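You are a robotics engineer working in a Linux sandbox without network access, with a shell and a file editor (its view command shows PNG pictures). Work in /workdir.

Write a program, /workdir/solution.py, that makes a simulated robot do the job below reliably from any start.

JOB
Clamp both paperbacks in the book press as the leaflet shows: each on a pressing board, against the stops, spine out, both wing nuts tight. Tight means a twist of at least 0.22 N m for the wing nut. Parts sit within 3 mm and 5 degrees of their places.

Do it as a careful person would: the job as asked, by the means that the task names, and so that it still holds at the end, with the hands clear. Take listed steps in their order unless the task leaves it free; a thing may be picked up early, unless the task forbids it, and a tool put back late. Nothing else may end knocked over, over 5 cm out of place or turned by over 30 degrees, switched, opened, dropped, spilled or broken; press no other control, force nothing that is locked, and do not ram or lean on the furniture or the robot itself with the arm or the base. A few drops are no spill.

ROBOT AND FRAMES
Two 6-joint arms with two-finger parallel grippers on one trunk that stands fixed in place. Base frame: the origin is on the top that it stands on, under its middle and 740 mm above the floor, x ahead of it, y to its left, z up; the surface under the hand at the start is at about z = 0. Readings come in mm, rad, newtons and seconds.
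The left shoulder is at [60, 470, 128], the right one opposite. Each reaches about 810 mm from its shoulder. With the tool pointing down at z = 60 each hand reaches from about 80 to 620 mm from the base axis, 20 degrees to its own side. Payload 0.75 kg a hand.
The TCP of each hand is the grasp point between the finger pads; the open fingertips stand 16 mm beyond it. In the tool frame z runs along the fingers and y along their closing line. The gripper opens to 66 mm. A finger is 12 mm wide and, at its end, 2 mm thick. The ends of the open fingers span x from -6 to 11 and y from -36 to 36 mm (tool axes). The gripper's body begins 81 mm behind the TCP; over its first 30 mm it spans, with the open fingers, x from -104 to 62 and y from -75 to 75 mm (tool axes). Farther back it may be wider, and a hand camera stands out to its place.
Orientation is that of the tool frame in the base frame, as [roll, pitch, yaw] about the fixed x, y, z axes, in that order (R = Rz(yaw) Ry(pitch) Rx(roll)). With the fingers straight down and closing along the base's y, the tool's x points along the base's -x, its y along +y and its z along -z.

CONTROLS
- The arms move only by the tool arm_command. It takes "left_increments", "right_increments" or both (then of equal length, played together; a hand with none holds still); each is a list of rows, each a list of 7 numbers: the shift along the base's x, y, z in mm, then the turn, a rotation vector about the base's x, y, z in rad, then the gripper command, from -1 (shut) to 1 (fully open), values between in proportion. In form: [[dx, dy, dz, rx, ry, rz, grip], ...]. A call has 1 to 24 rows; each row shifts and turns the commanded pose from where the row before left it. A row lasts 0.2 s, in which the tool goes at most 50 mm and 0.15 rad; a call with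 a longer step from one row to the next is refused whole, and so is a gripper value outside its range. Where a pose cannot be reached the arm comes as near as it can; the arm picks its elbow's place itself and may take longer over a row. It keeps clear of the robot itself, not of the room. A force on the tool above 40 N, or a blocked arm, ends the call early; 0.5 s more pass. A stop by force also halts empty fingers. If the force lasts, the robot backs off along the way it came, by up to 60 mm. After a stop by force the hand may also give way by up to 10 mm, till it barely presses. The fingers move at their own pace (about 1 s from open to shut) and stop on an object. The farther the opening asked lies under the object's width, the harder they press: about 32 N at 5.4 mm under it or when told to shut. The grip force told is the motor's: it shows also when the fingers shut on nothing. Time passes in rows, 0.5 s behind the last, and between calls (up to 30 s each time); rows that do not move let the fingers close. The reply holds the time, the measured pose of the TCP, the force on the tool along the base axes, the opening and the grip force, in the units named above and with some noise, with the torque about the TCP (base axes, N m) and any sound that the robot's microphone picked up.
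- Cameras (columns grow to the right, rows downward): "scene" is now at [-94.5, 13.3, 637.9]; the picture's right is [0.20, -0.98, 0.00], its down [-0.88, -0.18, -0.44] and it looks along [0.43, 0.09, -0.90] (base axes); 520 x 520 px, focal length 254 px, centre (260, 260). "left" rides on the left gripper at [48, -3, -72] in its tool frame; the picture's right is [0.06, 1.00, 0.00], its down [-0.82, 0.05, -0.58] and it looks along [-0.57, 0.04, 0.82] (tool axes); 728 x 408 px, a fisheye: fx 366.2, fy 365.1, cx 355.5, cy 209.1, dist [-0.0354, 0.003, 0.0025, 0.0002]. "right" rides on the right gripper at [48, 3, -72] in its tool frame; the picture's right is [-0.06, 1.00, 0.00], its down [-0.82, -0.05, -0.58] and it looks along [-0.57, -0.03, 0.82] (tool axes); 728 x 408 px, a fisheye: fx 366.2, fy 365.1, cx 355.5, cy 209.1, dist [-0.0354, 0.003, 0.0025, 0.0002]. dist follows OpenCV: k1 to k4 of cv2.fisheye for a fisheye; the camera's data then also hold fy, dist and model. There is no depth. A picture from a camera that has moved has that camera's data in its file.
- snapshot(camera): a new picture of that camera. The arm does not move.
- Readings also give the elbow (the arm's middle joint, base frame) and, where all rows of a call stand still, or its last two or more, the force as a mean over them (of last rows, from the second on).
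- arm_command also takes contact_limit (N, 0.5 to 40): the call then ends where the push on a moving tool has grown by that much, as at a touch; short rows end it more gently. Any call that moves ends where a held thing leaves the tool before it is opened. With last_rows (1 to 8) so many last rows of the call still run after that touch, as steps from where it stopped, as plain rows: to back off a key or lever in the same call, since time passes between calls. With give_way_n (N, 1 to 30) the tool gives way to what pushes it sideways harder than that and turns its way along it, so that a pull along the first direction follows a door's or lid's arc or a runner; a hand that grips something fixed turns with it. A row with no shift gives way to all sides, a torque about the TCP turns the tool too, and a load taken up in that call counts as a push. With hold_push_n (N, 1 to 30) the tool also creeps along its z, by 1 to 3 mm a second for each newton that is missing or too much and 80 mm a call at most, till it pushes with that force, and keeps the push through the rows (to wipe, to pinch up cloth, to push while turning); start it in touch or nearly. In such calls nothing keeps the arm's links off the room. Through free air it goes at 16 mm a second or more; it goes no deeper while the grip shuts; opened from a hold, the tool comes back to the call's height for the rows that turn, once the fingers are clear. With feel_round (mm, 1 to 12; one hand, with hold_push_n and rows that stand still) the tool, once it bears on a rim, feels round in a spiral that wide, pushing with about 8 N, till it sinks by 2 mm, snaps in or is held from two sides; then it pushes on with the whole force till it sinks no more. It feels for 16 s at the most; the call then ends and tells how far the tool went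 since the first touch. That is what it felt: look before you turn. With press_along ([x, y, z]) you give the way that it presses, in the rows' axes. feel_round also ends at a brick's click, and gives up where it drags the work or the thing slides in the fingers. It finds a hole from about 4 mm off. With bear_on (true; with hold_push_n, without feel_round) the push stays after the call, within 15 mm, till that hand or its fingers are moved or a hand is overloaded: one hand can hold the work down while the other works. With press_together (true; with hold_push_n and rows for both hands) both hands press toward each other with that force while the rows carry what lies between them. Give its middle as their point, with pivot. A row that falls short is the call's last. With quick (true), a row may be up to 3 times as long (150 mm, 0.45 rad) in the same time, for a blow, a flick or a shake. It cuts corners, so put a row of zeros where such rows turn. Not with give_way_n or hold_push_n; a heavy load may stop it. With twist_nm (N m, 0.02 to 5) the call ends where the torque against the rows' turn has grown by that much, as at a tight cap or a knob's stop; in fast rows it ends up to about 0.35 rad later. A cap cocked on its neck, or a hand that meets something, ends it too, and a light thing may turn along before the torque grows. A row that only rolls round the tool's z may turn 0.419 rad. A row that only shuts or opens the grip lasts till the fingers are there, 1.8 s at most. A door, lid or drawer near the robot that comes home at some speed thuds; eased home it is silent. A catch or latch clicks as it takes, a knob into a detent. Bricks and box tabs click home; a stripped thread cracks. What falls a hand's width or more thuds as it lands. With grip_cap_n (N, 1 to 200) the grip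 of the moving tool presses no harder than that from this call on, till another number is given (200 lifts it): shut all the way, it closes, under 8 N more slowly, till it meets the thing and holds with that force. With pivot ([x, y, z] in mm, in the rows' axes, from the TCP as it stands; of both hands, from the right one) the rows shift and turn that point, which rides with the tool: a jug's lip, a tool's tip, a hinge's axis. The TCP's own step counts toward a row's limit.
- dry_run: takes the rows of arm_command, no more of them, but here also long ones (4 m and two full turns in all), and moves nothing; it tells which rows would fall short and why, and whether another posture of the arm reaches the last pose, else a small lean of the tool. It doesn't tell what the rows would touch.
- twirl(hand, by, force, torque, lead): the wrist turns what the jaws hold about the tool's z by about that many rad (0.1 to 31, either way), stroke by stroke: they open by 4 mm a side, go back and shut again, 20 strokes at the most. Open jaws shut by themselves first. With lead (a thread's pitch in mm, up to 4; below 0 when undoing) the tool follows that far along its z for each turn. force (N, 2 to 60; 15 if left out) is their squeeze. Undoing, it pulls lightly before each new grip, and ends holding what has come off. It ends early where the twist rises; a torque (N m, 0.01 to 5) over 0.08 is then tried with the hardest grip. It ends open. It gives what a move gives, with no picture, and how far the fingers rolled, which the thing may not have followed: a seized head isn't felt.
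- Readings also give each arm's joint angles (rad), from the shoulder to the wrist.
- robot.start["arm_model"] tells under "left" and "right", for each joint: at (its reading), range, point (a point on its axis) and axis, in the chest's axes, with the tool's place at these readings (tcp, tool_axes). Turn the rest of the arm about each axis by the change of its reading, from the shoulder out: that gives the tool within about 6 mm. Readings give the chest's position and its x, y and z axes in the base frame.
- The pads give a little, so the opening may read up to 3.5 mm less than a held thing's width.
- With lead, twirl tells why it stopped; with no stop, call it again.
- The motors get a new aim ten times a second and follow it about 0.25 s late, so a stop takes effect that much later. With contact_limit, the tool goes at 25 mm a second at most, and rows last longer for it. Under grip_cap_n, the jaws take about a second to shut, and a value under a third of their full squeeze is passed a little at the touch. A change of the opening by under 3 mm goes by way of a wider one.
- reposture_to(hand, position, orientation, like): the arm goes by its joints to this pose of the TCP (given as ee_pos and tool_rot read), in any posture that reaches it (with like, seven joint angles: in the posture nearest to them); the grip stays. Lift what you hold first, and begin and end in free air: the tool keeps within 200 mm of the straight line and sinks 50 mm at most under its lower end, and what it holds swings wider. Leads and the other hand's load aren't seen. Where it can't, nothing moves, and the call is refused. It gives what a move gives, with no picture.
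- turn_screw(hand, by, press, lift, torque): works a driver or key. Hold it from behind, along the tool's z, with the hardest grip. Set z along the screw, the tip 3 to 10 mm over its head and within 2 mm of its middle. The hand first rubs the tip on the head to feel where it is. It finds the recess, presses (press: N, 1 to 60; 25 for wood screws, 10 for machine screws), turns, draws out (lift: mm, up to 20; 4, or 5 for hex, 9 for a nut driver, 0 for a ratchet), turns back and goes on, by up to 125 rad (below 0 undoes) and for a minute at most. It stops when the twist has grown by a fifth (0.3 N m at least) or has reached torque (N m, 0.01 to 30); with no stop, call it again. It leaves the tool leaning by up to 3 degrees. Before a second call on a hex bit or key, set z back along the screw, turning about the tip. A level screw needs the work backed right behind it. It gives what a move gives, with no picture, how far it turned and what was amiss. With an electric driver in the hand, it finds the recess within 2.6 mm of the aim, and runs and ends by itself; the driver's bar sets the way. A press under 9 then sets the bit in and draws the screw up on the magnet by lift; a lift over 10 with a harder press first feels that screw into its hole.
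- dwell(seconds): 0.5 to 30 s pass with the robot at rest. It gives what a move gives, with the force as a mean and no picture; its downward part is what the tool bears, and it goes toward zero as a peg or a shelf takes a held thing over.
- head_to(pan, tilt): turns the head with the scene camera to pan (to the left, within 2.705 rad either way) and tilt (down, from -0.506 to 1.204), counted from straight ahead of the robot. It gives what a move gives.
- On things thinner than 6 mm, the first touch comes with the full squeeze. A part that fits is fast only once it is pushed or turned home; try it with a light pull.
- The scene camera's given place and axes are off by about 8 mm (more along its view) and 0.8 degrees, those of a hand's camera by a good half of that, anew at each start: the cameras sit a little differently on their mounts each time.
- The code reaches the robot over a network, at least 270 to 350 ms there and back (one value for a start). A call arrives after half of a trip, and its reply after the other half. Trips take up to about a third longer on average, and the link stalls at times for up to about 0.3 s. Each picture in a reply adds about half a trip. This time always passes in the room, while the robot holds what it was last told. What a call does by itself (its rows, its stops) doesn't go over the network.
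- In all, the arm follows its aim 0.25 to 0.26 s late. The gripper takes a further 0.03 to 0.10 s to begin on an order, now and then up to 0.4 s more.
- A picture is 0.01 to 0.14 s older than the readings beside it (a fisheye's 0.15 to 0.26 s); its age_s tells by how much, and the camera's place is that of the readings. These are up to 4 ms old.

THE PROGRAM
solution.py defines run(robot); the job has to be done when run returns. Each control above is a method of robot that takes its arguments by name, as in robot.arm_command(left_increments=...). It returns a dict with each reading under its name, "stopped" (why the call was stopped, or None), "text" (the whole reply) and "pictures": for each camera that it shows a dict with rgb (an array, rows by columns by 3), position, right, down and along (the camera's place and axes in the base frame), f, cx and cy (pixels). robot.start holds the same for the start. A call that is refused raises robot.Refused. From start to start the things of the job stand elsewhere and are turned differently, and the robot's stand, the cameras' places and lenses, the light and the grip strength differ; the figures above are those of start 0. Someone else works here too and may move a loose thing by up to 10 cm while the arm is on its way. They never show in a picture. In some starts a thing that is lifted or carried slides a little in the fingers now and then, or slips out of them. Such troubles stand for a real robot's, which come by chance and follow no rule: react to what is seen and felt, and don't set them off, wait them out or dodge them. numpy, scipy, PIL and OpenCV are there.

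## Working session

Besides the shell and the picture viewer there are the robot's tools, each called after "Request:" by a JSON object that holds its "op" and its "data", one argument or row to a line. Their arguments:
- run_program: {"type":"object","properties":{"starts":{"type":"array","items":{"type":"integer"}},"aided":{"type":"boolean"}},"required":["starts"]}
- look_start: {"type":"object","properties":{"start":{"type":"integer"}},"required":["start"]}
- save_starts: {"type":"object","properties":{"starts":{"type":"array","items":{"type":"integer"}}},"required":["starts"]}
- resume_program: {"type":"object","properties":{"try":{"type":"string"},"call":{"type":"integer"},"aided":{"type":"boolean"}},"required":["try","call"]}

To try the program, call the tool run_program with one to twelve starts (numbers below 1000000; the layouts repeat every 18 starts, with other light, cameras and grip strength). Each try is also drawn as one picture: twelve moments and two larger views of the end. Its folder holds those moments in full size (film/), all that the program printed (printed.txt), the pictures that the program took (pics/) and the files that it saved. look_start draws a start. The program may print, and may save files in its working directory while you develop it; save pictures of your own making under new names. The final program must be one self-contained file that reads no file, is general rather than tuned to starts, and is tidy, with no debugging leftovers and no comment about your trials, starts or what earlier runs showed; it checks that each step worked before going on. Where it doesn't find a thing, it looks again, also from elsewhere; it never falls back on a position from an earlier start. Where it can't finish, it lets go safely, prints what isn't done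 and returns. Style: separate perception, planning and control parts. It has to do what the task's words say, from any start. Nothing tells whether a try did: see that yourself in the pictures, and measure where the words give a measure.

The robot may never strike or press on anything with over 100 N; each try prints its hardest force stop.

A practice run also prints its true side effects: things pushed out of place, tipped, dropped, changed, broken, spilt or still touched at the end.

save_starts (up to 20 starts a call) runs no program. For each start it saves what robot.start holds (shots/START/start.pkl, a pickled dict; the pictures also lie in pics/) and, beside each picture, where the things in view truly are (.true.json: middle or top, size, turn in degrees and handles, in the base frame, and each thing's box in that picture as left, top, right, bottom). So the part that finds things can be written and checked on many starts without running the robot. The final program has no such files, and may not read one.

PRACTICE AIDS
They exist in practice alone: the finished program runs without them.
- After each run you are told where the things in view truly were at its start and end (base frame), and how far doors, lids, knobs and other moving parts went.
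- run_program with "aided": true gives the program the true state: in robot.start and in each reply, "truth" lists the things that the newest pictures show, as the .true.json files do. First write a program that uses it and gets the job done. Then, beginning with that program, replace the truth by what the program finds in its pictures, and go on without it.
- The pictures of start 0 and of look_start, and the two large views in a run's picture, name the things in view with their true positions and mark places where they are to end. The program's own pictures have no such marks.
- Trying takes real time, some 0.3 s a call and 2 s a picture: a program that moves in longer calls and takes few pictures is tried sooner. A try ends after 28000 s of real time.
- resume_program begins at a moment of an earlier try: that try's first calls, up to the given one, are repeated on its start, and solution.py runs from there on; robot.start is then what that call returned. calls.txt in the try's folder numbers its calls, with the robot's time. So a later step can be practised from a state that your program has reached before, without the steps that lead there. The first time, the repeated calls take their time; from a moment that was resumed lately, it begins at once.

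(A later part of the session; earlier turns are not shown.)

View /tmp/m.jpg

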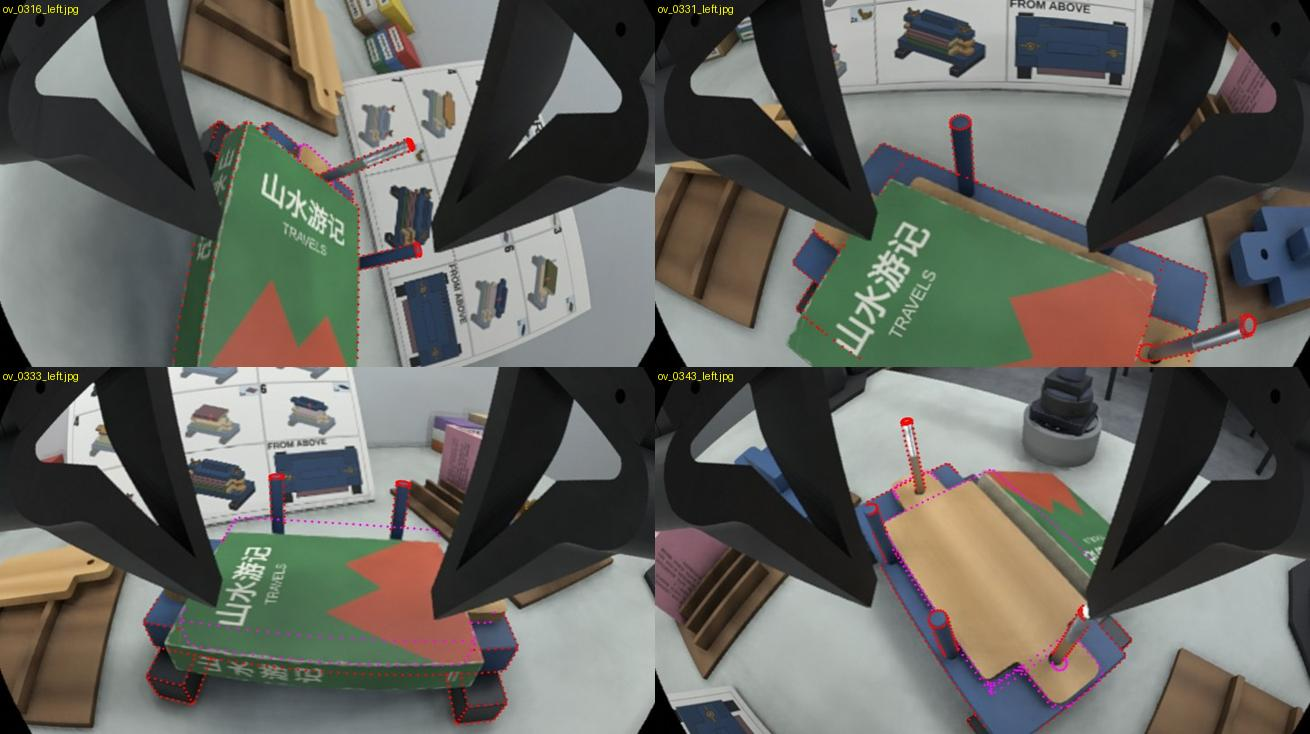

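```bash
cd /workdir && wc -l src/* dev/*.py && cat mk.sh && cat src/k_job.py
```

```text
   117 src/a_geom.py
    42 src/b2_things.py
   232 src/b_parts.py
   320 src/c_vision.py
    62 src/d_kin.py
   109 src/e2_eyes.py
   140 src/e_world.py
   115 src/f_drive.py
   114 src/g_route.py
    78 src/h_hand.py
   227 src/i_plan.py
   217 src/j_skills.py
   374 src/k_job.py
    13 dev/c1.py
    33 dev/c2.py
    58 dev/c3.py
    25 dev/c4.py
    46 dev/c5.py
     6 dev/c6.py
    23 dev/c7.py
    23 dev/col.py
    12 dev/crop.py
   127 dev/dbg.py
    39 dev/e1.py
     7 dev/ed.py
    20 dev/f1.py
    14 dev/f2.py
    16 dev/k1.py
    27 dev/k2.py
     6 dev/k3.py
    17 dev/k4.py
    17 dev/k5.py
    16 dev/k6.py
     9 dev/k7.py
    31 dev/kin0.py
    10 dev/l1.py
     7 dev/l2.py
    53 dev/mock.py
    14 dev/mock_extra.py
    16 dev/mont.py
     9 dev/n1.py
    26 dev/n2.py
    14 dev/n3.py
    39 dev/p1.py
    28 dev/plan_test.py
    19 dev/q1.py
    17 dev/q2.py
    20 dev/r1.py
     7 dev/rd.py
    20 dev/rematch.py
    20 dev/setup.py
     9 dev/slides.py
    23 dev/v1.py
     5 dev/v2.py
    23 dev/v3.py
    12 dev/v4.py
    19 dev/v5.py
   191 dev/vis0.py
    21 dev/x1.py
    48 dev/x2.py
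    25 dev/x3.py
    16 dev/x4.py
    26 dev/x5.py
    28 dev/x6.py
    12 dev/x7.py
    37 dev/x8.py
    18 dev/x9.py
    42 dev/xlib.py
    15 dev/y1.py
    21 dev/y2.py
    25 dev/y3.py
    63 dev/y4.py
    14 dev/y5.py
    23 dev/y6.py
  3767 total
#!/bin/bash
cd /workdir; cat src/a_geom.py src/b_parts.py src/b2_things.py src/c_vision.py src/e_world.py src/e2_eyes.py src/d_kin.py src/g_route.py src/i_plan.py src/f_drive.py src/h_hand.py src/j_skills.py src/k_job.py dev/dbg.py "$@" > solution.py; python -m py_compile solution.py
# ============================================================================
# The job
# ============================================================================

class Job(Handler):
    """The leaflet's steps. Each can be taken up again from wherever it broke off."""

    SNUG, TIGHT = 0.24, 0.48

    def in_press(self, thing):
        return inverse(self.world.pose(self.press)) @ self.world.pose(thing)

    def on_press(self, hand, pose):
        """The tool pose that brings the held thing to a pose in the press's frame."""
        return hand.holding_at(self.world.pose(self.press) @ pose)

    def stow(self, thing, pose=None):
        """Takes a thing to lie in the press from now on."""
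        self.world.place(thing, self.in_press(thing) if pose is None else pose, (1.5, 1.5, 1), 1, self.press)

    def adopt(self, thing):
        """Has a close look at a thing that was found in the press, and takes it to belong there."""
        name = nearer_hand(self.middle_of(thing))
        self.view(name, self.middle_of(thing), 230)
        self.inspect(self.hands[name], thing)
        self.stow(thing)

    # ---- Boards and platen

    def holes(self, plate):
        return carry(self.in_press(plate), [-STUD_X * X, STUD_X * X])

    def plate_level(self, plate):
        return self.holes(plate)[:, 2].max()

    def on_studs(self, thing):
        if thing not in (*self.boards, self.platen) or thing not in self.world.values:
            return False
        astray = np.abs(np.abs(self.holes(thing)[:, :2]) - (STUD_X, 0)).max()
        return astray < 7 and BED - 6 < self.plate_level(thing) < STUD_TOP - 5

    def plate_goal(self, hand, level, x=0.0, y=0.0, twist=0.0):
        """The tool pose that has the held plate square to the press, the nearer way round."""
        yaw = np.pi * round(yaw_of(self.in_press(self.world.held(hand.name))) / np.pi)
        return self.on_press(hand, flat(x, y, level, yaw + twist))

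    def rub(self, hand, level, centre, size, force):
        """Rubs the held plate round while it presses down."""
        hand.trace([self.plate_goal(hand, level, *point) for point in centre + wiggle(size)], push=-force * Z)
        self.check_hold(hand, self.stack)

    def thread_plate(self, hand, plate, seat):
        """Brings the held plate over the studs and gets their tips into its holes."""
        self.eyes.look("scene", self.press)
        yaw = np.pi * round(yaw_of(inverse(self.world.pose(self.press)) @ seat) / np.pi)
        for aside in (-75, 75):
            tool = self.on_press(hand, flat(0, aside, STUD_TOP + 25, yaw))
            if self.planner.choose([(0, hand.name, [tool])], [plate], margin=10.0)[0]:
                hand.travel(tool)
                self.check_hold(hand, self.stack)
        hand.travel(self.on_press(hand, flat(0, 0, STUD_TOP + 14, yaw)))
        self.check_hold(hand, self.stack)
        for guess in guesses():
            hand.settle(self.plate_goal(hand, STUD_TOP + 2.5, *guess), 0.6)
            self.rub(hand, STUD_TOP - 1, guess, 1.4, 7.0)
            if STUD_TOP - 5 < self.plate_level(plate) < STUD_TOP - 1:
                self.rub(hand, STUD_TOP - 5, guess, 1.4, 7.0)
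            if self.plate_level(plate) < STUD_TOP - 5:
                return
        raise Trouble(f"the {plate.name} doesn't go on the studs")

    def lower_plate(self, hand, plate, height):
        """Takes the held plate down the studs, rubbing it free where it sticks."""
        stuck, reached = 0, self.plate_level(plate)
        height = max(height, BED - carry(inverse(self.world.values[plate]), FINGERTIP * Z)[2])
        while reached > height + 2 + min(stuck, 3):
            require(stuck < 8, f"the {plate.name} sticks on the studs")
            level = max(reached - 30, THREAD_END if reached > THREAD_END - 2 else 0, height)
            if not stuck and reached > level + 3.5:
                hand.glide(self.plate_goal(hand, level), pace=4.0, touching=True, push=-2 * Z)
                self.check_hold(hand, self.stack)
            else:
                self.rub(hand, max(reached - 2, height), np.zeros(3), min(1.4 + 0.4 * stuck, 2.8), 7.0 + stuck)
            before, reached = reached, self.plate_level(plate)
            stuck = stuck + 1 if reached > before - 2.5 else 0
        hand.glide(self.plate_goal(hand, reached), touching=True)

    def lies_flat(self, plate, height):
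        return plate in self.stack and np.abs(self.holes(plate)[:, 2] - height).max() < 3

    def fit_plate(self, plate, height):
        """Threads a board or the platen on both studs and lays it at this height."""
        self.search(plate)
        if self.on_studs(plate) and not self.world.holder(plate):
            self.adopt(plate)
            if self.lies_flat(plate, height):
                return
        hand, seat = self.fetch(plate, lambda: plate_stops(self.world.pose(self.press), height))
        if not self.on_studs(plate):
            self.thread_plate(hand, plate, seat)
        self.lower_plate(hand, plate, height)
        self.let_go(hand)
        self.stow(plate, flat(0, 0, height, np.pi * round(yaw_of(self.in_press(plate)) / np.pi)))
        hand.lift(STUD_TOP + 35 - hand.pose[2, 3] + FINGERTIP)
        self.inspect(hand, plate)
        require(self.lies_flat(plate, height), f"the {plate.name} doesn't lie flat")

    # ---- Books

    def misfit(self, book, height):
        """A book's offsets from its seat along and across the press, and its turn."""
        return to_twist(inverse(book_seat(book, height)) @ self.in_press(book))[[0, 1, 5]]

    def lay_book(self, book, height):
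        """Stands a book on its fore edge on the board and lets the spine down on the lower finger."""
        hand, pose = self.fetch(book, lambda: book_stops(self.world.pose(self.press), book, height))
        tilt = angle_between(pose[:3, 2], Z)
        tilted = book_tilted(book, height, tilt)
        hand.travel(self.on_press(hand, shift(35 * Z) @ tilted @ shift(-70 * Y)))
        self.eyes.look("scene", self.press, besides=[book])
        self.check_hold(hand, self.stack)
        hand.settle(self.on_press(hand, shift(18 * Z) @ tilted @ shift(-25 * Y)), 2.0, 2)
        self.check_hold(hand, self.stack)
        hand.settle(self.on_press(hand, shift(6 * Z) @ tilted), 0.8)
        self.check_hold(hand, self.stack)
        hand.settle(self.on_press(hand, shift(4 * Z) @ tilted), 0.6)
        hand.glide(self.on_press(hand, tilted), pace=1.5, touching=True, push=-3 * Z)
        start, spread_by, press = hand.pose, (Drive.OPEN - hand.drive.gap) / 2, self.world.pose(self.press)
        self.stow(book, book_tilted(book, height, 0))
        self.world.doubt(book, self.world.upright(book, (3, 4, 0), (0, 0, 3)))
        hand.drive.open_to(Drive.OPEN)
        edge = np.array([0, -BOOK_WIDTH / 2, book.shape.bounds[0, 2]])
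        support = carry(press @ tilted, edge - spread_by * Z)
        arc = np.linspace(tilt - np.arctan2(spread_by, BOOK_WIDTH), -3 / BOOK_WIDTH, 6)
        poses = [shift(carry(press @ book_tilted(book, height, angle), edge) - support) @ start for angle in arc]
        hand.glide(*poses, pace=4.0)
        hand.settle(poses[-1], 1.5, 1)
        hand.glide(shift(-BOOK_RETREAT * (press @ tilted)[:3, 1]) @ poses[-1], pace=6.0)
        hand.lift(45)
        self.inspect(hand, book)

    def push_book(self, book, height):
        """Pushes a book's spine till the fore edge is stopped."""
        world, (x, y, yaw) = self.world, self.misfit(book, height)
        seat, short = shift(x * X) @ book_seat(book, height), max(-y, 0) + 33 * abs(yaw) + 7
        name, tools = self.planner.choose(pushes(book, world.pose(self.press) @ seat, short), [book])
        require(name, f"no hand reaches the spine of the {book.name}")
        hand, tool = self.use(name), inverse(world.pose(self.press)) @ tools[0]

        def goal(ahead, up=0.0):
            return world.pose(self.press) @ shift(0, ahead, up) @ tool

        hand.travel(goal(-short - 15, 55))
        hand.drive.open_to(Drive.OPEN)
        require(self.eyes.look(name, self.press, besides=self.stack[1:]), "the press is out of sight")
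        hand.settle(goal(-short), 1.2, 3)
        hand.glide(goal(-2), pace=2.5, touching=True)
        hand.glide(goal(2), pace=1.5, touching=True)
        hand.glide(goal(-12), goal(-25, 55))
        self.stow(book, seat)
        world.doubt(book, world.upright(book, (3, 2, 0), (0, 0, 2)))
        self.inspect(hand, book)

    def slide_book(self, book, way, force=7.0):
        """Sets the fingertips on a book's cover and draws it by a shift in the press's frame."""
        world = self.world
        name, tools = self.planner.choose(strokes(book, world.pose(book)), [book], 6.0)
        require(name, f"no hand reaches the cover of the {book.name}")
        hand, way = self.use(name), world.pose(self.press)[:3, :3] @ way
        hand.travel(tools[1])
        hand.drive.open_to(6.0)
        hand.settle(shift(4 * Z) @ tools[0], 1.5, 2)
        hand.glide(tools[0], pace=2.0, touching=True, push=-force * Z)
        start, aim = hand.pose, way
        for _ in range(4):
            hand.glide(shift(aim) @ start, pace=2.0, touching=True, push=-force * Z)
            missing = (way - (hand.pose - start)[:3, 3]) * (1, 1, 0)
            if np.linalg.norm(missing) < 0.5:
                break
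            aim = aim + missing
        self.stow(book, inverse(world.pose(self.press)) @ shift(way - missing) @ world.pose(book))
        world.doubt(book, world.upright(book, (2, 2, 0), (0, 0, 2)))
        hand.glide(shift(5 * Z) @ hand.pose, pace=1.5)
        hand.lift(55)
        hand.drive.open_to(Drive.OPEN)
        self.inspect(hand, book)

    def seat_book(self, book, height):
        """Lays a book on its board and brings it against the stops and to the middle."""
        if book not in self.stack:
            self.lay_book(book, height)
        for _ in range(4):
            self.push_book(book, height)
            x, y, yaw = self.misfit(book, height)
            if abs(x) < 3 and y > -4.0 and abs(yaw) < 2 * DEG:
                return
        raise Trouble(f"the {book.name} doesn't come to its place")

    # ---- Wing nuts

    def nut_level(self, nut):
        return self.in_press(nut)[2, 3]

    def start_nut(self, nut):
        """Sets a nut on the tip of a free stud."""
        taken = [np.sign(self.in_press(other)[0, 3]) for other in self.nuts if other in self.stack]
        sides = [side for side in (-1, 1) if side not in taken]
        hand, seat = self.fetch(nut, lambda: nut_stops(self.world.pose(self.press), sides))
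        seat, around = levelled(inverse(self.world.pose(self.press)) @ seat, 0), [self.press, self.platen]
        side = np.sign(seat[0, 3])

        def goal(level, x=0.0, y=0.0):
            return self.on_press(hand, shift(x, y, 0) @ on_stud(side, level, yaw_of(seat)))

        hand.travel(goal(STUD_TOP + 40))
        self.check_hold(hand, around)
        hand.settle(goal(STUD_TOP + 12), 1.0)
        self.check_hold(hand, around)
        for guess in guesses()[:, :2]:
            hand.settle(goal(STUD_TOP + 3, *guess), 0.6)
            hand.trace([goal(STUD_TOP - 3, *guess + point[:2]) for point in wiggle(1.0)], push=-5 * Z)
            self.check_hold(hand, around)
            if self.nut_level(nut) < STUD_TOP - 2.5:
                break
        require(self.nut_level(nut) < STUD_TOP - 2.5, "the wing nut doesn't go on the stud")
        hand.glide(hand.pose, touching=True)
        self.let_go(hand)
        self.stow(nut, on_stud(side, THREAD_START, yaw_of(self.in_press(nut))))
        self.world.doubt(nut, self.world.upright(nut, (0, 0, 1.5), (2, 2, 4)))
        hand.withdraw(25)
        self.inspect(hand, nut)

    def reach_nut(self, nut):
        """Sets the fingertips between the wings of a nut on its stud; returns the hand."""
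        name, lean = self.planner.turner(nut)
        require(name, "no hand can turn the wing nut")
        hand = self.use(name)

        def entry():
            tools = between_wings(self.world.pose(nut), lean) @ np.array([turn(0 * Z), turn(np.pi * Z)])
            return tools[np.abs(self.world.joints_for(name, tools)[0][:, 5] + ROLL_END - np.pi / 2).argmin()]

        def wind_up():
            hand.drive.anchor()
            hand.drive.roll(self.world.joints_for(name, entry())[0][5] - hand.drive.joints[5])

        for _ in range(3):
            above = entry() @ shift(-25 * Z)
            if separation(hand.pose, above)[0] < 10 and angle_between(hand.pose[:3, 2], above[:3, 2]) < 0.1:
                wind_up()
            else:
                hand.travel(above)
            hand.drive.open_to(STROKE_GAP)
            if self.inspect(hand, nut):
                if separation(hand.pose, entry())[1] > 0.3:
                    wind_up()
                hand.settle(entry(), 1.5, 3)
                return hand
        raise Trouble("the wing nut is out of sight")

    def turn_nut(self, nut, limit=None):
        """Gives a nut up to half a turn; with a limit by steps, and tells whether its twist reached that."""
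        hand = self.reach_nut(nut)
        drive, start = hand.drive, hand.drive.joints[5]
        end = min(start + FREE_ROLL + np.pi, ROLL_END)
        if limit is None:
            reached = bool(drive.roll(end - start, 0.25, twist_nm=self.SNUG))
        else:
            stopped = drive.roll(FREE_ROLL - 10 * DEG)
            for _ in range(60):
                if stopped or drive.twist >= limit or drive.joints[5] > end - 0.1:
                    break
                stopped = drive.roll((12 if drive.twist < 0.17 else 3) * DEG * (1 if limit == self.SNUG else 0.4))
            astray = np.hypot(*(inverse(self.world.pose(nut)) @ hand.pose @ shift(FINGERTIP * Z))[:2, 3])
            reached = drive.twist >= limit and astray < 7
        turned = max(drive.joints[5] - start - FREE_ROLL, 0)
        self.world.values[nut] = self.world.values[nut] @ flat(0, 0, -PITCH * turned / (2 * np.pi), -turned)
        self.world.doubt(nut, self.world.upright(nut, (0.1, 0.1, 0.2), (0.5, 0.5, 10)))
        if drive.roll(-0.4):
            drive.roll(-0.2)
        hand.glide(hand.pose @ shift(-24 * Z))
        return reached

    def screw_on(self, nut, height):
        """Starts a nut and runs it down to just over the platen at this height."""
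        if nut not in self.stack:
            self.start_nut(nut)
        for _ in range(24):
            level, astray = self.nut_level(nut), np.hypot(*np.abs(self.in_press(nut)[:2, 3]) - (STUD_X, 0))
            if astray > 6 or level > STUD_TOP:
                self.world.place(nut, self.world.pose(nut), 3, 3)
                raise Trouble("the wing nut isn't on its stud")
            if level < height + 2.2 or (self.turn_nut(nut) and level < height + 3.5):
                return
        raise Trouble("the wing nut doesn't run down")

    def tighten(self, height):
        """Keeps the platen level by always turning the higher nut, and raises the twist by turns."""
        for limit in (self.SNUG, self.TIGHT, 0.9 * self.TIGHT):
            loose = list(self.nuts)
            for _ in range(14):
                if loose:
                    nut = max(loose, key=self.nut_level)
                    if self.turn_nut(nut, limit):
                        loose.remove(nut)
            require(not loose, "a wing nut doesn't get tight")
        require(all(self.nut_level(nut) < height + 2.5 for nut in self.nuts), "a wing nut is stuck above the platen")

    # ---- The whole

    def steps(self):
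        """What is to be done, in words and as calls."""
        steps, height = [("find the press", self.calibrate)], BED
        for which, board, book in zip(("first", "second"), self.boards, self.books):
            steps.append((f"put in the {which} board", functools.partial(self.fit_plate, board, height)))
            steps.append((f"put in the {book.name}", functools.partial(self.seat_book, book, height + BOARD_THICK)))
            height += BOARD_THICK + np.ptp(book.shape.bounds[:, 2])
        steps.append(("put on the platen", functools.partial(self.fit_plate, self.platen, height)))
        for which, nut in zip(("first", "second"), self.nuts):
            steps.append((f"screw on the {which} wing nut", functools.partial(self.screw_on, nut, height + PLATEN_THICK)))
        return steps + [("tighten the wing nuts", functools.partial(self.tighten, height + PLATEN_THICK))]

    def attempt(self, step):
        """Does a step, getting clear and beginning again after trouble; tells whether it was done."""
        for _ in range(4):
            try:
                step()
                return True
            except Trouble as trouble:
                print(f"Trouble: {trouble}.")
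                for hand in self.hands.values():
                    with contextlib.suppress(Trouble):
                        self.get_clear(hand)
        return False

    def get_clear(self, hand):
        """Backs a hand out of whatever it is at; it keeps what it has a hold of."""
        thing = self.world.held(hand.name)
        hand.drive.send(np.zeros((4, 6)))
        if thing and self.has_hold(hand):
            if not self.on_studs(thing):
                hand.lift(25)
            self.check_hold(hand, self.stack)
        elif separation(hand.pose, hand.home)[0] > 40:
            if thing:
                self.world.forget(thing)
            if not hand.drive.opening:
                hand.drive.open_to(min(hand.drive.gap + 14, Drive.OPEN))
            hand.withdraw(35)
            hand.lift(40)

    def leave(self):
        """Sets down what the hands still hold and takes them out of the way."""
        for hand in self.hands.values():
            thing = self.world.held(hand.name)
            if thing and not self.on_studs(thing):
                with contextlib.suppress(Trouble):
                    leg = self.planner.next_leg(thing, self.free_places(thing))
                    require(leg, f"there is no place for the {thing.name}")
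                    self.set_down(hand, leg.stop.poses[0])
            if self.world.held(hand.name):
                self.let_go(hand)
                with contextlib.suppress(Trouble):
                    self.get_clear(hand)
        self.attempt(self.park)


def run(robot):
    job = Job(robot)
    steps = job.steps()
    while steps and job.attempt(steps[0][1]):
        steps.pop(0)
    job.leave()
    print("Not done: " + ", ".join(words for words, _ in steps) + "." if steps else "Both paperbacks are clamped.")
```

```bash
cd /workdir && cat src/a_geom.py src/b_parts.py src/b2_things.py
```

```text
import collections
import contextlib
import functools
import itertools

import cv2
import numpy as np
from scipy.spatial.transform import Rotation

DEG = np.pi / 180
X, Y, Z = np.eye(3)
HANDS = ("left", "right")


# ============================================================================
# Geometry: poses are 4 x 4 matrices, lengths mm, angles rad
# ============================================================================

def shift(*vector):
    pose = np.eye(4)
    pose[:3, 3] = vector[0] if len(vector) == 1 else vector
    return pose


def turn(rotation_vector, about=(0, 0, 0)):
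    pose = np.eye(4)
    pose[:3, :3] = cv2.Rodrigues(np.array(rotation_vector, float))[0]
    pose[:3, 3] = about - pose[:3, :3] @ about
    return pose


def from_axes(x, y, z, origin):
    pose = np.eye(4)
    pose[:3] = np.column_stack([x, y, z, origin])
    return pose


def inverse(pose):
    result = np.eye(4)
    result[:3, :3] = pose[:3, :3].T
    result[:3, 3] = -pose[:3, :3].T @ pose[:3, 3]
    return result


def carry(pose, points):
    return np.asarray(points, float) @ pose[:3, :3].T + pose[:3, 3]


def rotation_of(pose):
    return Rotation.from_matrix(pose[:3, :3]).as_rotvec()


def from_twist(twist):
    return shift(twist[:3]) @ turn(twist[3:])


def to_twist(pose):
    return np.concatenate([pose[:3, 3], rotation_of(pose)])


def adjoint(pose):
    """Matrix that takes a twist from a pose's own frame to its parent's."""
    result = np.zeros((6, 6))
    result[:3, :3] = result[3:, 3:] = pose[:3, :3]
    result[:3, 3:] = np.cross(pose[:3, 3], pose[:3, :3].T).T
    return result


def spread(mm, degrees, frame=None):
    """Covariance of a twist with these deviations along and about a frame's axes."""
    sigma = np.concatenate([np.broadcast_to(mm, 3), np.broadcast_to(degrees, 3) * DEG])
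    root = np.diag(sigma) if frame is None else adjoint(frame) * sigma
    return root @ root.T


def unit(vectors):
    vectors = np.asarray(vectors, float)
    return vectors / np.maximum(np.linalg.norm(vectors, axis=-1, keepdims=True), 1e-9)


def wrap(angle, period=2 * np.pi):
    return (angle + period / 2) % period - period / 2


def yaw_of(pose):
    return np.arctan2(pose[1, 0], pose[0, 0])


def flat(x, y, z, yaw):
    return shift(x, y, z) @ turn(yaw * Z)


def levelled(pose, height=None):
    return flat(pose[0, 3], pose[1, 3], pose[2, 3] if height is None else height, yaw_of(pose))


def angle_between(a, b):
    return np.arccos(np.clip(unit(a) @ unit(b), -1, 1))


def blend(a, b, share):
    """The pose that share of the straight way from a to b."""
    pose = turn(share * rotation_of(b @ inverse(a))) @ a
    pose[:3, 3] = (1 - share) * a[:3, 3] + share * b[:3, 3]
    return pose


def separation(a, b):
    """Distance and angle between two poses."""
    return np.linalg.norm(a[:3, 3] - b[:3, 3]), np.linalg.norm(rotation_of(a @ inverse(b)))


def pointing(origin, closing, along):
    """The tool pose whose fingers point along one direction and close along another."""
    return from_axes(np.cross(closing, along), closing, along, origin)


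# ============================================================================
# The things of the job and the robot's hand, each in its own frame
# ============================================================================

class Shape:
    """Edge samples to match with pictures, and boxes that stand for the solid.

    A row of edges holds a point, the tangent, the normals of the two faces, whether
    the edge shows only as an outline, and whether it borders the shape's colour.
    """

    def __init__(self, colour=None, step=5.0):
        self.colour, self.step = colour, step
        self.edges, self.boxes = np.zeros((0, 14)), np.zeros((0, 2, 3))

    def line(self, a, b, one, other, smooth=False, tinted=True):
        a, b = np.array(a, float), np.array(b, float)
        count = max(1, round(np.linalg.norm(b - a) / self.step))
        points = a + np.outer((np.arange(count) + 0.5) / count, b - a)
        rest = np.tile([*unit(b - a), *one, *other, smooth, tinted], (count, 1))
        self.edges = np.vstack([self.edges, np.hstack([points, rest])])

    def border(self, a, b, face, outward, tinted=True):
        """An edge that is an outline from wherever the face is seen."""
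        self.line(a, b, face, 0.1 * np.asarray(outward) - face, tinted=tinted)

    def prism(self, outline, low, high, frame=np.eye(4), tinted=True, foot=True):
        up = frame[:3, 2]
        bottom, top = (carry(frame, [(x, y, z) for x, y in outline]) for z in (low, high))
        sides = np.cross(unit(top - np.roll(top, 1, axis=0)), up)
        for i in range(len(outline)):
            self.line(top[i - 1], top[i], up, sides[i], tinted=tinted)
            if foot:
                self.line(bottom[i - 1], bottom[i], -up, sides[i], tinted=tinted)
            corner = np.cross(sides[i - 1], sides[i]) @ up
            if corner > 0:
                self.line(bottom[i - 1], top[i - 1], sides[i - 1], sides[i], corner < 0.55, tinted)

    def solid(self, one, other):
        self.boxes = np.vstack([self.boxes, [np.sort([one, other], axis=0)]])

    def block(self, one, other, **options):
        (x0, y0, z0), (x1, y1, z1) = np.sort([one, other], axis=0)
        self.prism([(x0, y0), (x1, y0), (x1, y1), (x0, y1)], z0, z1, **options)
        self.solid(one, other)

    def rod(self, x, y, radius, low, high, **options):
        self.prism(circle(x, y, radius), low, high, **options)
        for a, b in ((0.92, 0.38), (0.38, 0.92), (0.7, 0.7)):
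            self.solid((x - a * radius, y - b * radius, low), (x + a * radius, y + b * radius, high))

    def hole(self, x, y, radius, height, facing=Z):
        rim = circle(x, y, radius)
        for i in range(len(rim)):
            self.line((*rim[i - 1], height), (*rim[i], height), facing, facing, tinted=False)

    def hull(self):
        """Points along the edges of the boxes."""
        points = []
        for low, high in self.boxes:
            ticks = [np.linspace(a, b, int((b - a) / 14) + 2) for a, b in zip(low, high)]
            grid = np.array(list(itertools.product(*ticks)))
            points.append(grid[(np.isclose(grid, low) | np.isclose(grid, high)).sum(1) >= 2])
        return np.vstack(points)

    def bounds(self):
        return np.array([self.boxes[:, 0].min(0), self.boxes[:, 1].max(0)])


def circle(x, y, radius, count=20):
    angles = np.arange(count) * 2 * np.pi / count
    return np.column_stack([x + radius * 1.008 * np.cos(angles), y + radius * 1.008 * np.sin(angles)])


def rounded(corners, radii):
    """The outline through right-angled corners, each rounded off."""
    corners, outline = np.array(corners, float), []
    for i, (corner, radius) in enumerate(zip(corners, radii)):
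        back, ahead = unit(corners[i - 1] - corner), unit(corners[(i + 1) % len(corners)] - corner)
        outline += [corner + radius * (back * (1 - np.sin(t)) + ahead * (1 - np.cos(t)))
                    for t in np.linspace(0, np.pi / 2, 4)]
    return outline


STUD_X, STUD_TOP, THREAD_END, STOP_Y, BED = 90.0, 134.0, 102.0, 47.0, 50.0
BOARD_THICK, PLATEN_THICK, BOOK_LENGTH, BOOK_WIDTH = 9.0, 16.0, 148.0, 105.0
BOOK_THICK = {"green": 20.0, "pink": 17.0}
HANDLE_TOP, NUT_SPAN, NUT_HEIGHT, PITCH, THREAD_START = 42.0, 43.0, 24.0, 1.25, 128.0
FINGERTIP = 16.0


def press_shape():
    """The origin is on the table between the studs; y points to the stops."""
    shape = Shape("blue")
    shape.block((-120.2, -44, 23.7), (120.2, 62, BED - 1.7))
    for side in (-1, 1):
        shape.block((side * 86.5, -70, 0), (side * 115, 70, 23.7), tinted=False)
        shape.rod(side * STUD_X, 0, 3.9, BED, STUD_TOP - 1, tinted=False, foot=False)
        shape.hole(side * STUD_X, 0, 3, STUD_TOP)
        shape.rod(side * 45, STOP_Y + 5, 4.8, BED, 111, foot=False)
    return shape


def eared_shape(colour, thickness):
    """A plate with an ear at each end and a hole in each ear; the origin is under its middle."""
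    shape = Shape(colour)
    half = [(76, -44), (76, -20), (116, -20), (116, 20), (76, 20), (76, 44)]
    shape.prism(rounded(half + [(-x, -y) for x, y in half], (4, 3, 8, 8, 3, 4) * 2), 0, thickness)
    shape.solid((-75, -43, 0), (75, 43, thickness))
    shape.solid((-114, -19, 0), (114, 19, thickness))
    for side in (-1, 1):
        shape.hole(side * STUD_X, 0, 4.7, thickness)
        shape.hole(side * STUD_X, 0, 4.7, 0, -Z)
    return shape


def platen_shape():
    shape = eared_shape("blue", PLATEN_THICK)
    shape.block((-54.5, -9.7, PLATEN_THICK), (54.5, 9.7, HANDLE_TOP), foot=False, tinted=False)
    return shape


def book_shape(colour):
    """The origin is in the middle; the spine faces -y and the front cover +z."""
    shape = Shape(colour)
    half = np.array([BOOK_LENGTH, BOOK_WIDTH, BOOK_THICK[colour]]) / 2
    shape.block(-half, half)
    return shape


def nut_shape():
    """The origin is under the hub; the wings stand along x."""
    shape = Shape("brass", 1.8)
    shape.rod(0, 0, 7.95, 0, 11.6)
    shape.hole(0, 0, 4.25, 11.6)
    shape.hole(0, 0, 4.25, 0, -Z)
    wing = [(7.8, 2.9), (16.1, 6.0), (21.5, 14.3), (21.5, 21.2), (18.3, 24), (13.3, 24), (7.8, 11.7)]
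    for side in (-1, 1):
        shape.prism(wing, -2, 2, from_axes(side * X, Z, -side * Y, 0 * Z))
        shape.solid((side * 12.5, -2, 13), (side * 21, 2, 22))
        shape.solid((side * 7, -2, 6), (side * 16, 2, 13))
    return shape


RACK_SLOTS = {"green": (-85, 55), "pink": (-29.5, 55)}


def rack_shape():
    """The parts holder: a plate with ribs on either side of each book, and two rails."""
    shape = Shape("wood")
    shape.prism([(-120, -140), (120, -140), (120, 140), (-120, 140)], 0, 8)
    shape.solid((-120, -140, 0), (120, 140, 5))
    for (colour, (x, y)), side in itertools.product(RACK_SLOTS.items(), (-1, 1)):
        middle = x + side * (BOOK_THICK[colour] / 2 + 4)
        shape.block((middle - 2.5, y - 60, 8), (middle + 2.5, y + 60, 30), tinted=False, foot=False)
    for side in (-1, 1):
        shape.block((side * 45.5, -127, 8), (side * 54.5, -49, 22), tinted=False, foot=False)
    return shape


def leaflet_shape():
    """A sheet that leans back on its stand and faces -y."""
    shape = Shape()
    for low in range(0, 265, 38):
        shape.solid((-210, low / 2 - 100, low), (210, 96, low + 38))
    return shape


def leaflet_marks(across, up):
    """Points on the leaflet that lie so far from the middle of each of its nine drawings."""
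    cells = [(x + across, y + up, 0) for x in (-135, 0, 135) for y in (46, 129, 212)]
    return carry(shift(0, -96, 0) @ turn(63 * DEG * X), cells)


MOUNTS = {"left": from_twist([47.3, -2.8, -71.1, -0.4901, -0.4617, 1.4598]),
          "right": from_twist([47.6, 2.9, -72.1, -0.4691, -0.4980, 1.5748])}
FINGER = np.array([(7.29, 0.53, 16.0), (-2.61, 0.53, 16.0), (-24.26, 6.29, -46.2), (7.29, 2.91, 16.0),
                   (15.72, 21.12, -26.2), (17.6, 25.4, -37.2), (25, 26.4, -45.2), (27, 26.4, -56), (22, 6.3, -60),
                   (-30, 7, -70), (-24, 27, -60)])
FINGER_ENDS, FINGER_TAPER = FINGER[[1, 0]] * (1, 0, 1), 19 * DEG


def on_finger(points, gap, side):
    return (np.asarray(points) + gap / 2 * Y) * (1, side, 1)


def fingers_shape(gap):
    """The outline of the fingers as the hand's own camera sees it, in the tool frame."""
    shape = Shape("finger", 2.0)
    for side in (-1, 1):
        corners = on_finger(FINGER, gap, side)
        for a, b, outward in ((0, 1, Z), (1, 2, -side * Y), (0, 3, Z), (3, 4, side * Y), (4, 5, side * Y)):
            shape.border(corners[a], corners[b], unit(MOUNTS["left"][:3, 3] - corners[a]), outward)
        window = on_finger([(7.76, 6.88, -39.2), (9.15, 6.88, -44.4), (19.14, 6.88, -54.7)], gap, side)
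        for a, b in zip(window, window[1:]):
            shape.border(a, b, unit(MOUNTS["left"][:3, 3] - a), Z, tinted=False)
    return shape


@functools.cache
def hand_shape(gap):
    """The room that a hand takes, in the tool frame."""
    shape = Shape()
    steps = (16, 10, 2, -8, -20, -36, -81)
    for side, (front, back) in itertools.product((-1, 1), zip(steps, steps[1:])):
        depth = min(FINGERTIP - back, 60)
        shape.solid(*on_finger([(-3 - 0.35 * depth, 0, back), (7.5 + 0.2 * depth, 3 + 0.44 * depth, front)], gap, side))
    shape.solid((-40, -75, -125), (40, 75, -81))
    shape.solid((-104, -30, -150), (62, 30, -81))
    shape.solid((34, -22, -81), (62, 22, -62))
    shape.solid((-36, -36, -235), (36, 36, -111))
    return shape


def forearm_shape(length):
    shape = Shape()
    shape.solid((-32, -36, -30), (32, 36, length + 20))
    return shape


def body_shape(shoulders):
    """The camera's mast and the feet of the arms, in the base frame."""
    shape = Shape()
    shape.solid((-46, -46, 0), (46, 46, 45))
    shape.solid((-40, -24, 45), (24, 24, 720))
    for x, y, z in shoulders:
        shape.rod(x, y, 100, 0, z + 20)
    return shape


Grasp = collections.namedtuple("Grasp", "pose width opening cost")
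STANDING = turn(-np.pi / 2 * X)


class Thing:
    """Something on the table, with the poses that it may rest in and the ways to grasp it."""

    def __init__(self, name, shape, rests=(), grasps=()):
        self.name, self.shape, self.rests, self.grasps = name, shape, rests, grasps


def grasps_at(point, closing, along, leans, depth, width, spare, cost=0.0, sides=(1, -1)):
    """Grasps that meet a point at a depth behind the fingertips and lean about the closing line."""
    return [Grasp(pointing(point, side * closing, along) @ turn(lean * DEG * Y) @ shift(-2.3 * (depth < 10.5), 0, depth - FINGERTIP),
                  width, min(width + spare, 66), cost + abs(lean) / 20)
            for side in sides for lean in leans]


def make_board():
    grasps = [grasp for end, (depth, cost) in itertools.product((-1, 1), ((10, 0.0), (5.9, 4.0)))
              for grasp in grasps_at((end * 91, 0, 4.5), -end * Y, -Z, [0], depth, 40, 16, cost, sides=[1])]
    return Thing("pressing board", eared_shape("board", BOARD_THICK), [shift(0, 0, 0)], grasps)


def make_platen():
    return Thing("platen", platen_shape(), [shift(0, 0, 0)], grasps_at((0, 0, 36), Y, -Z, range(-30, 31, 10), 16, 20, 30))


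def make_book(colour):
    grasps = grasps_at((0, -BOOK_WIDTH / 2, 0), Z, Y, range(-45, 46, 15), 23, BOOK_THICK[colour], 26)
    return Thing(f"{colour} paperback", book_shape(colour), [shift(0, 0, BOOK_WIDTH / 2) @ STANDING], grasps)


def make_nut():
    """It is held by the tips of its wings or by its hub."""
    grasps = grasps_at((0, 0, 18), X, -Z, [0], 11, NUT_SPAN, 17)
    grasps += grasps_at((0, 0, 18), X, -Z, (-30, -15, 15, 30), 9, NUT_SPAN, 17, 1.0)
    grasps += grasps_at((0, 0, 18), X, -Z, (-117, -90, -80, 80, 90, 117), 2.5, NUT_SPAN, 14, 3.0)
    grasps += grasps_at((0, 0, 8), Y, -Z, (-30, -15, 0, 15, 30), 4, 16, 18, 2.0)
    return Thing("wing nut", nut_shape(), [shift(0, 0, 0), shift(0, 0, 12.5) @ turn(117 * DEG * X)], grasps)
```

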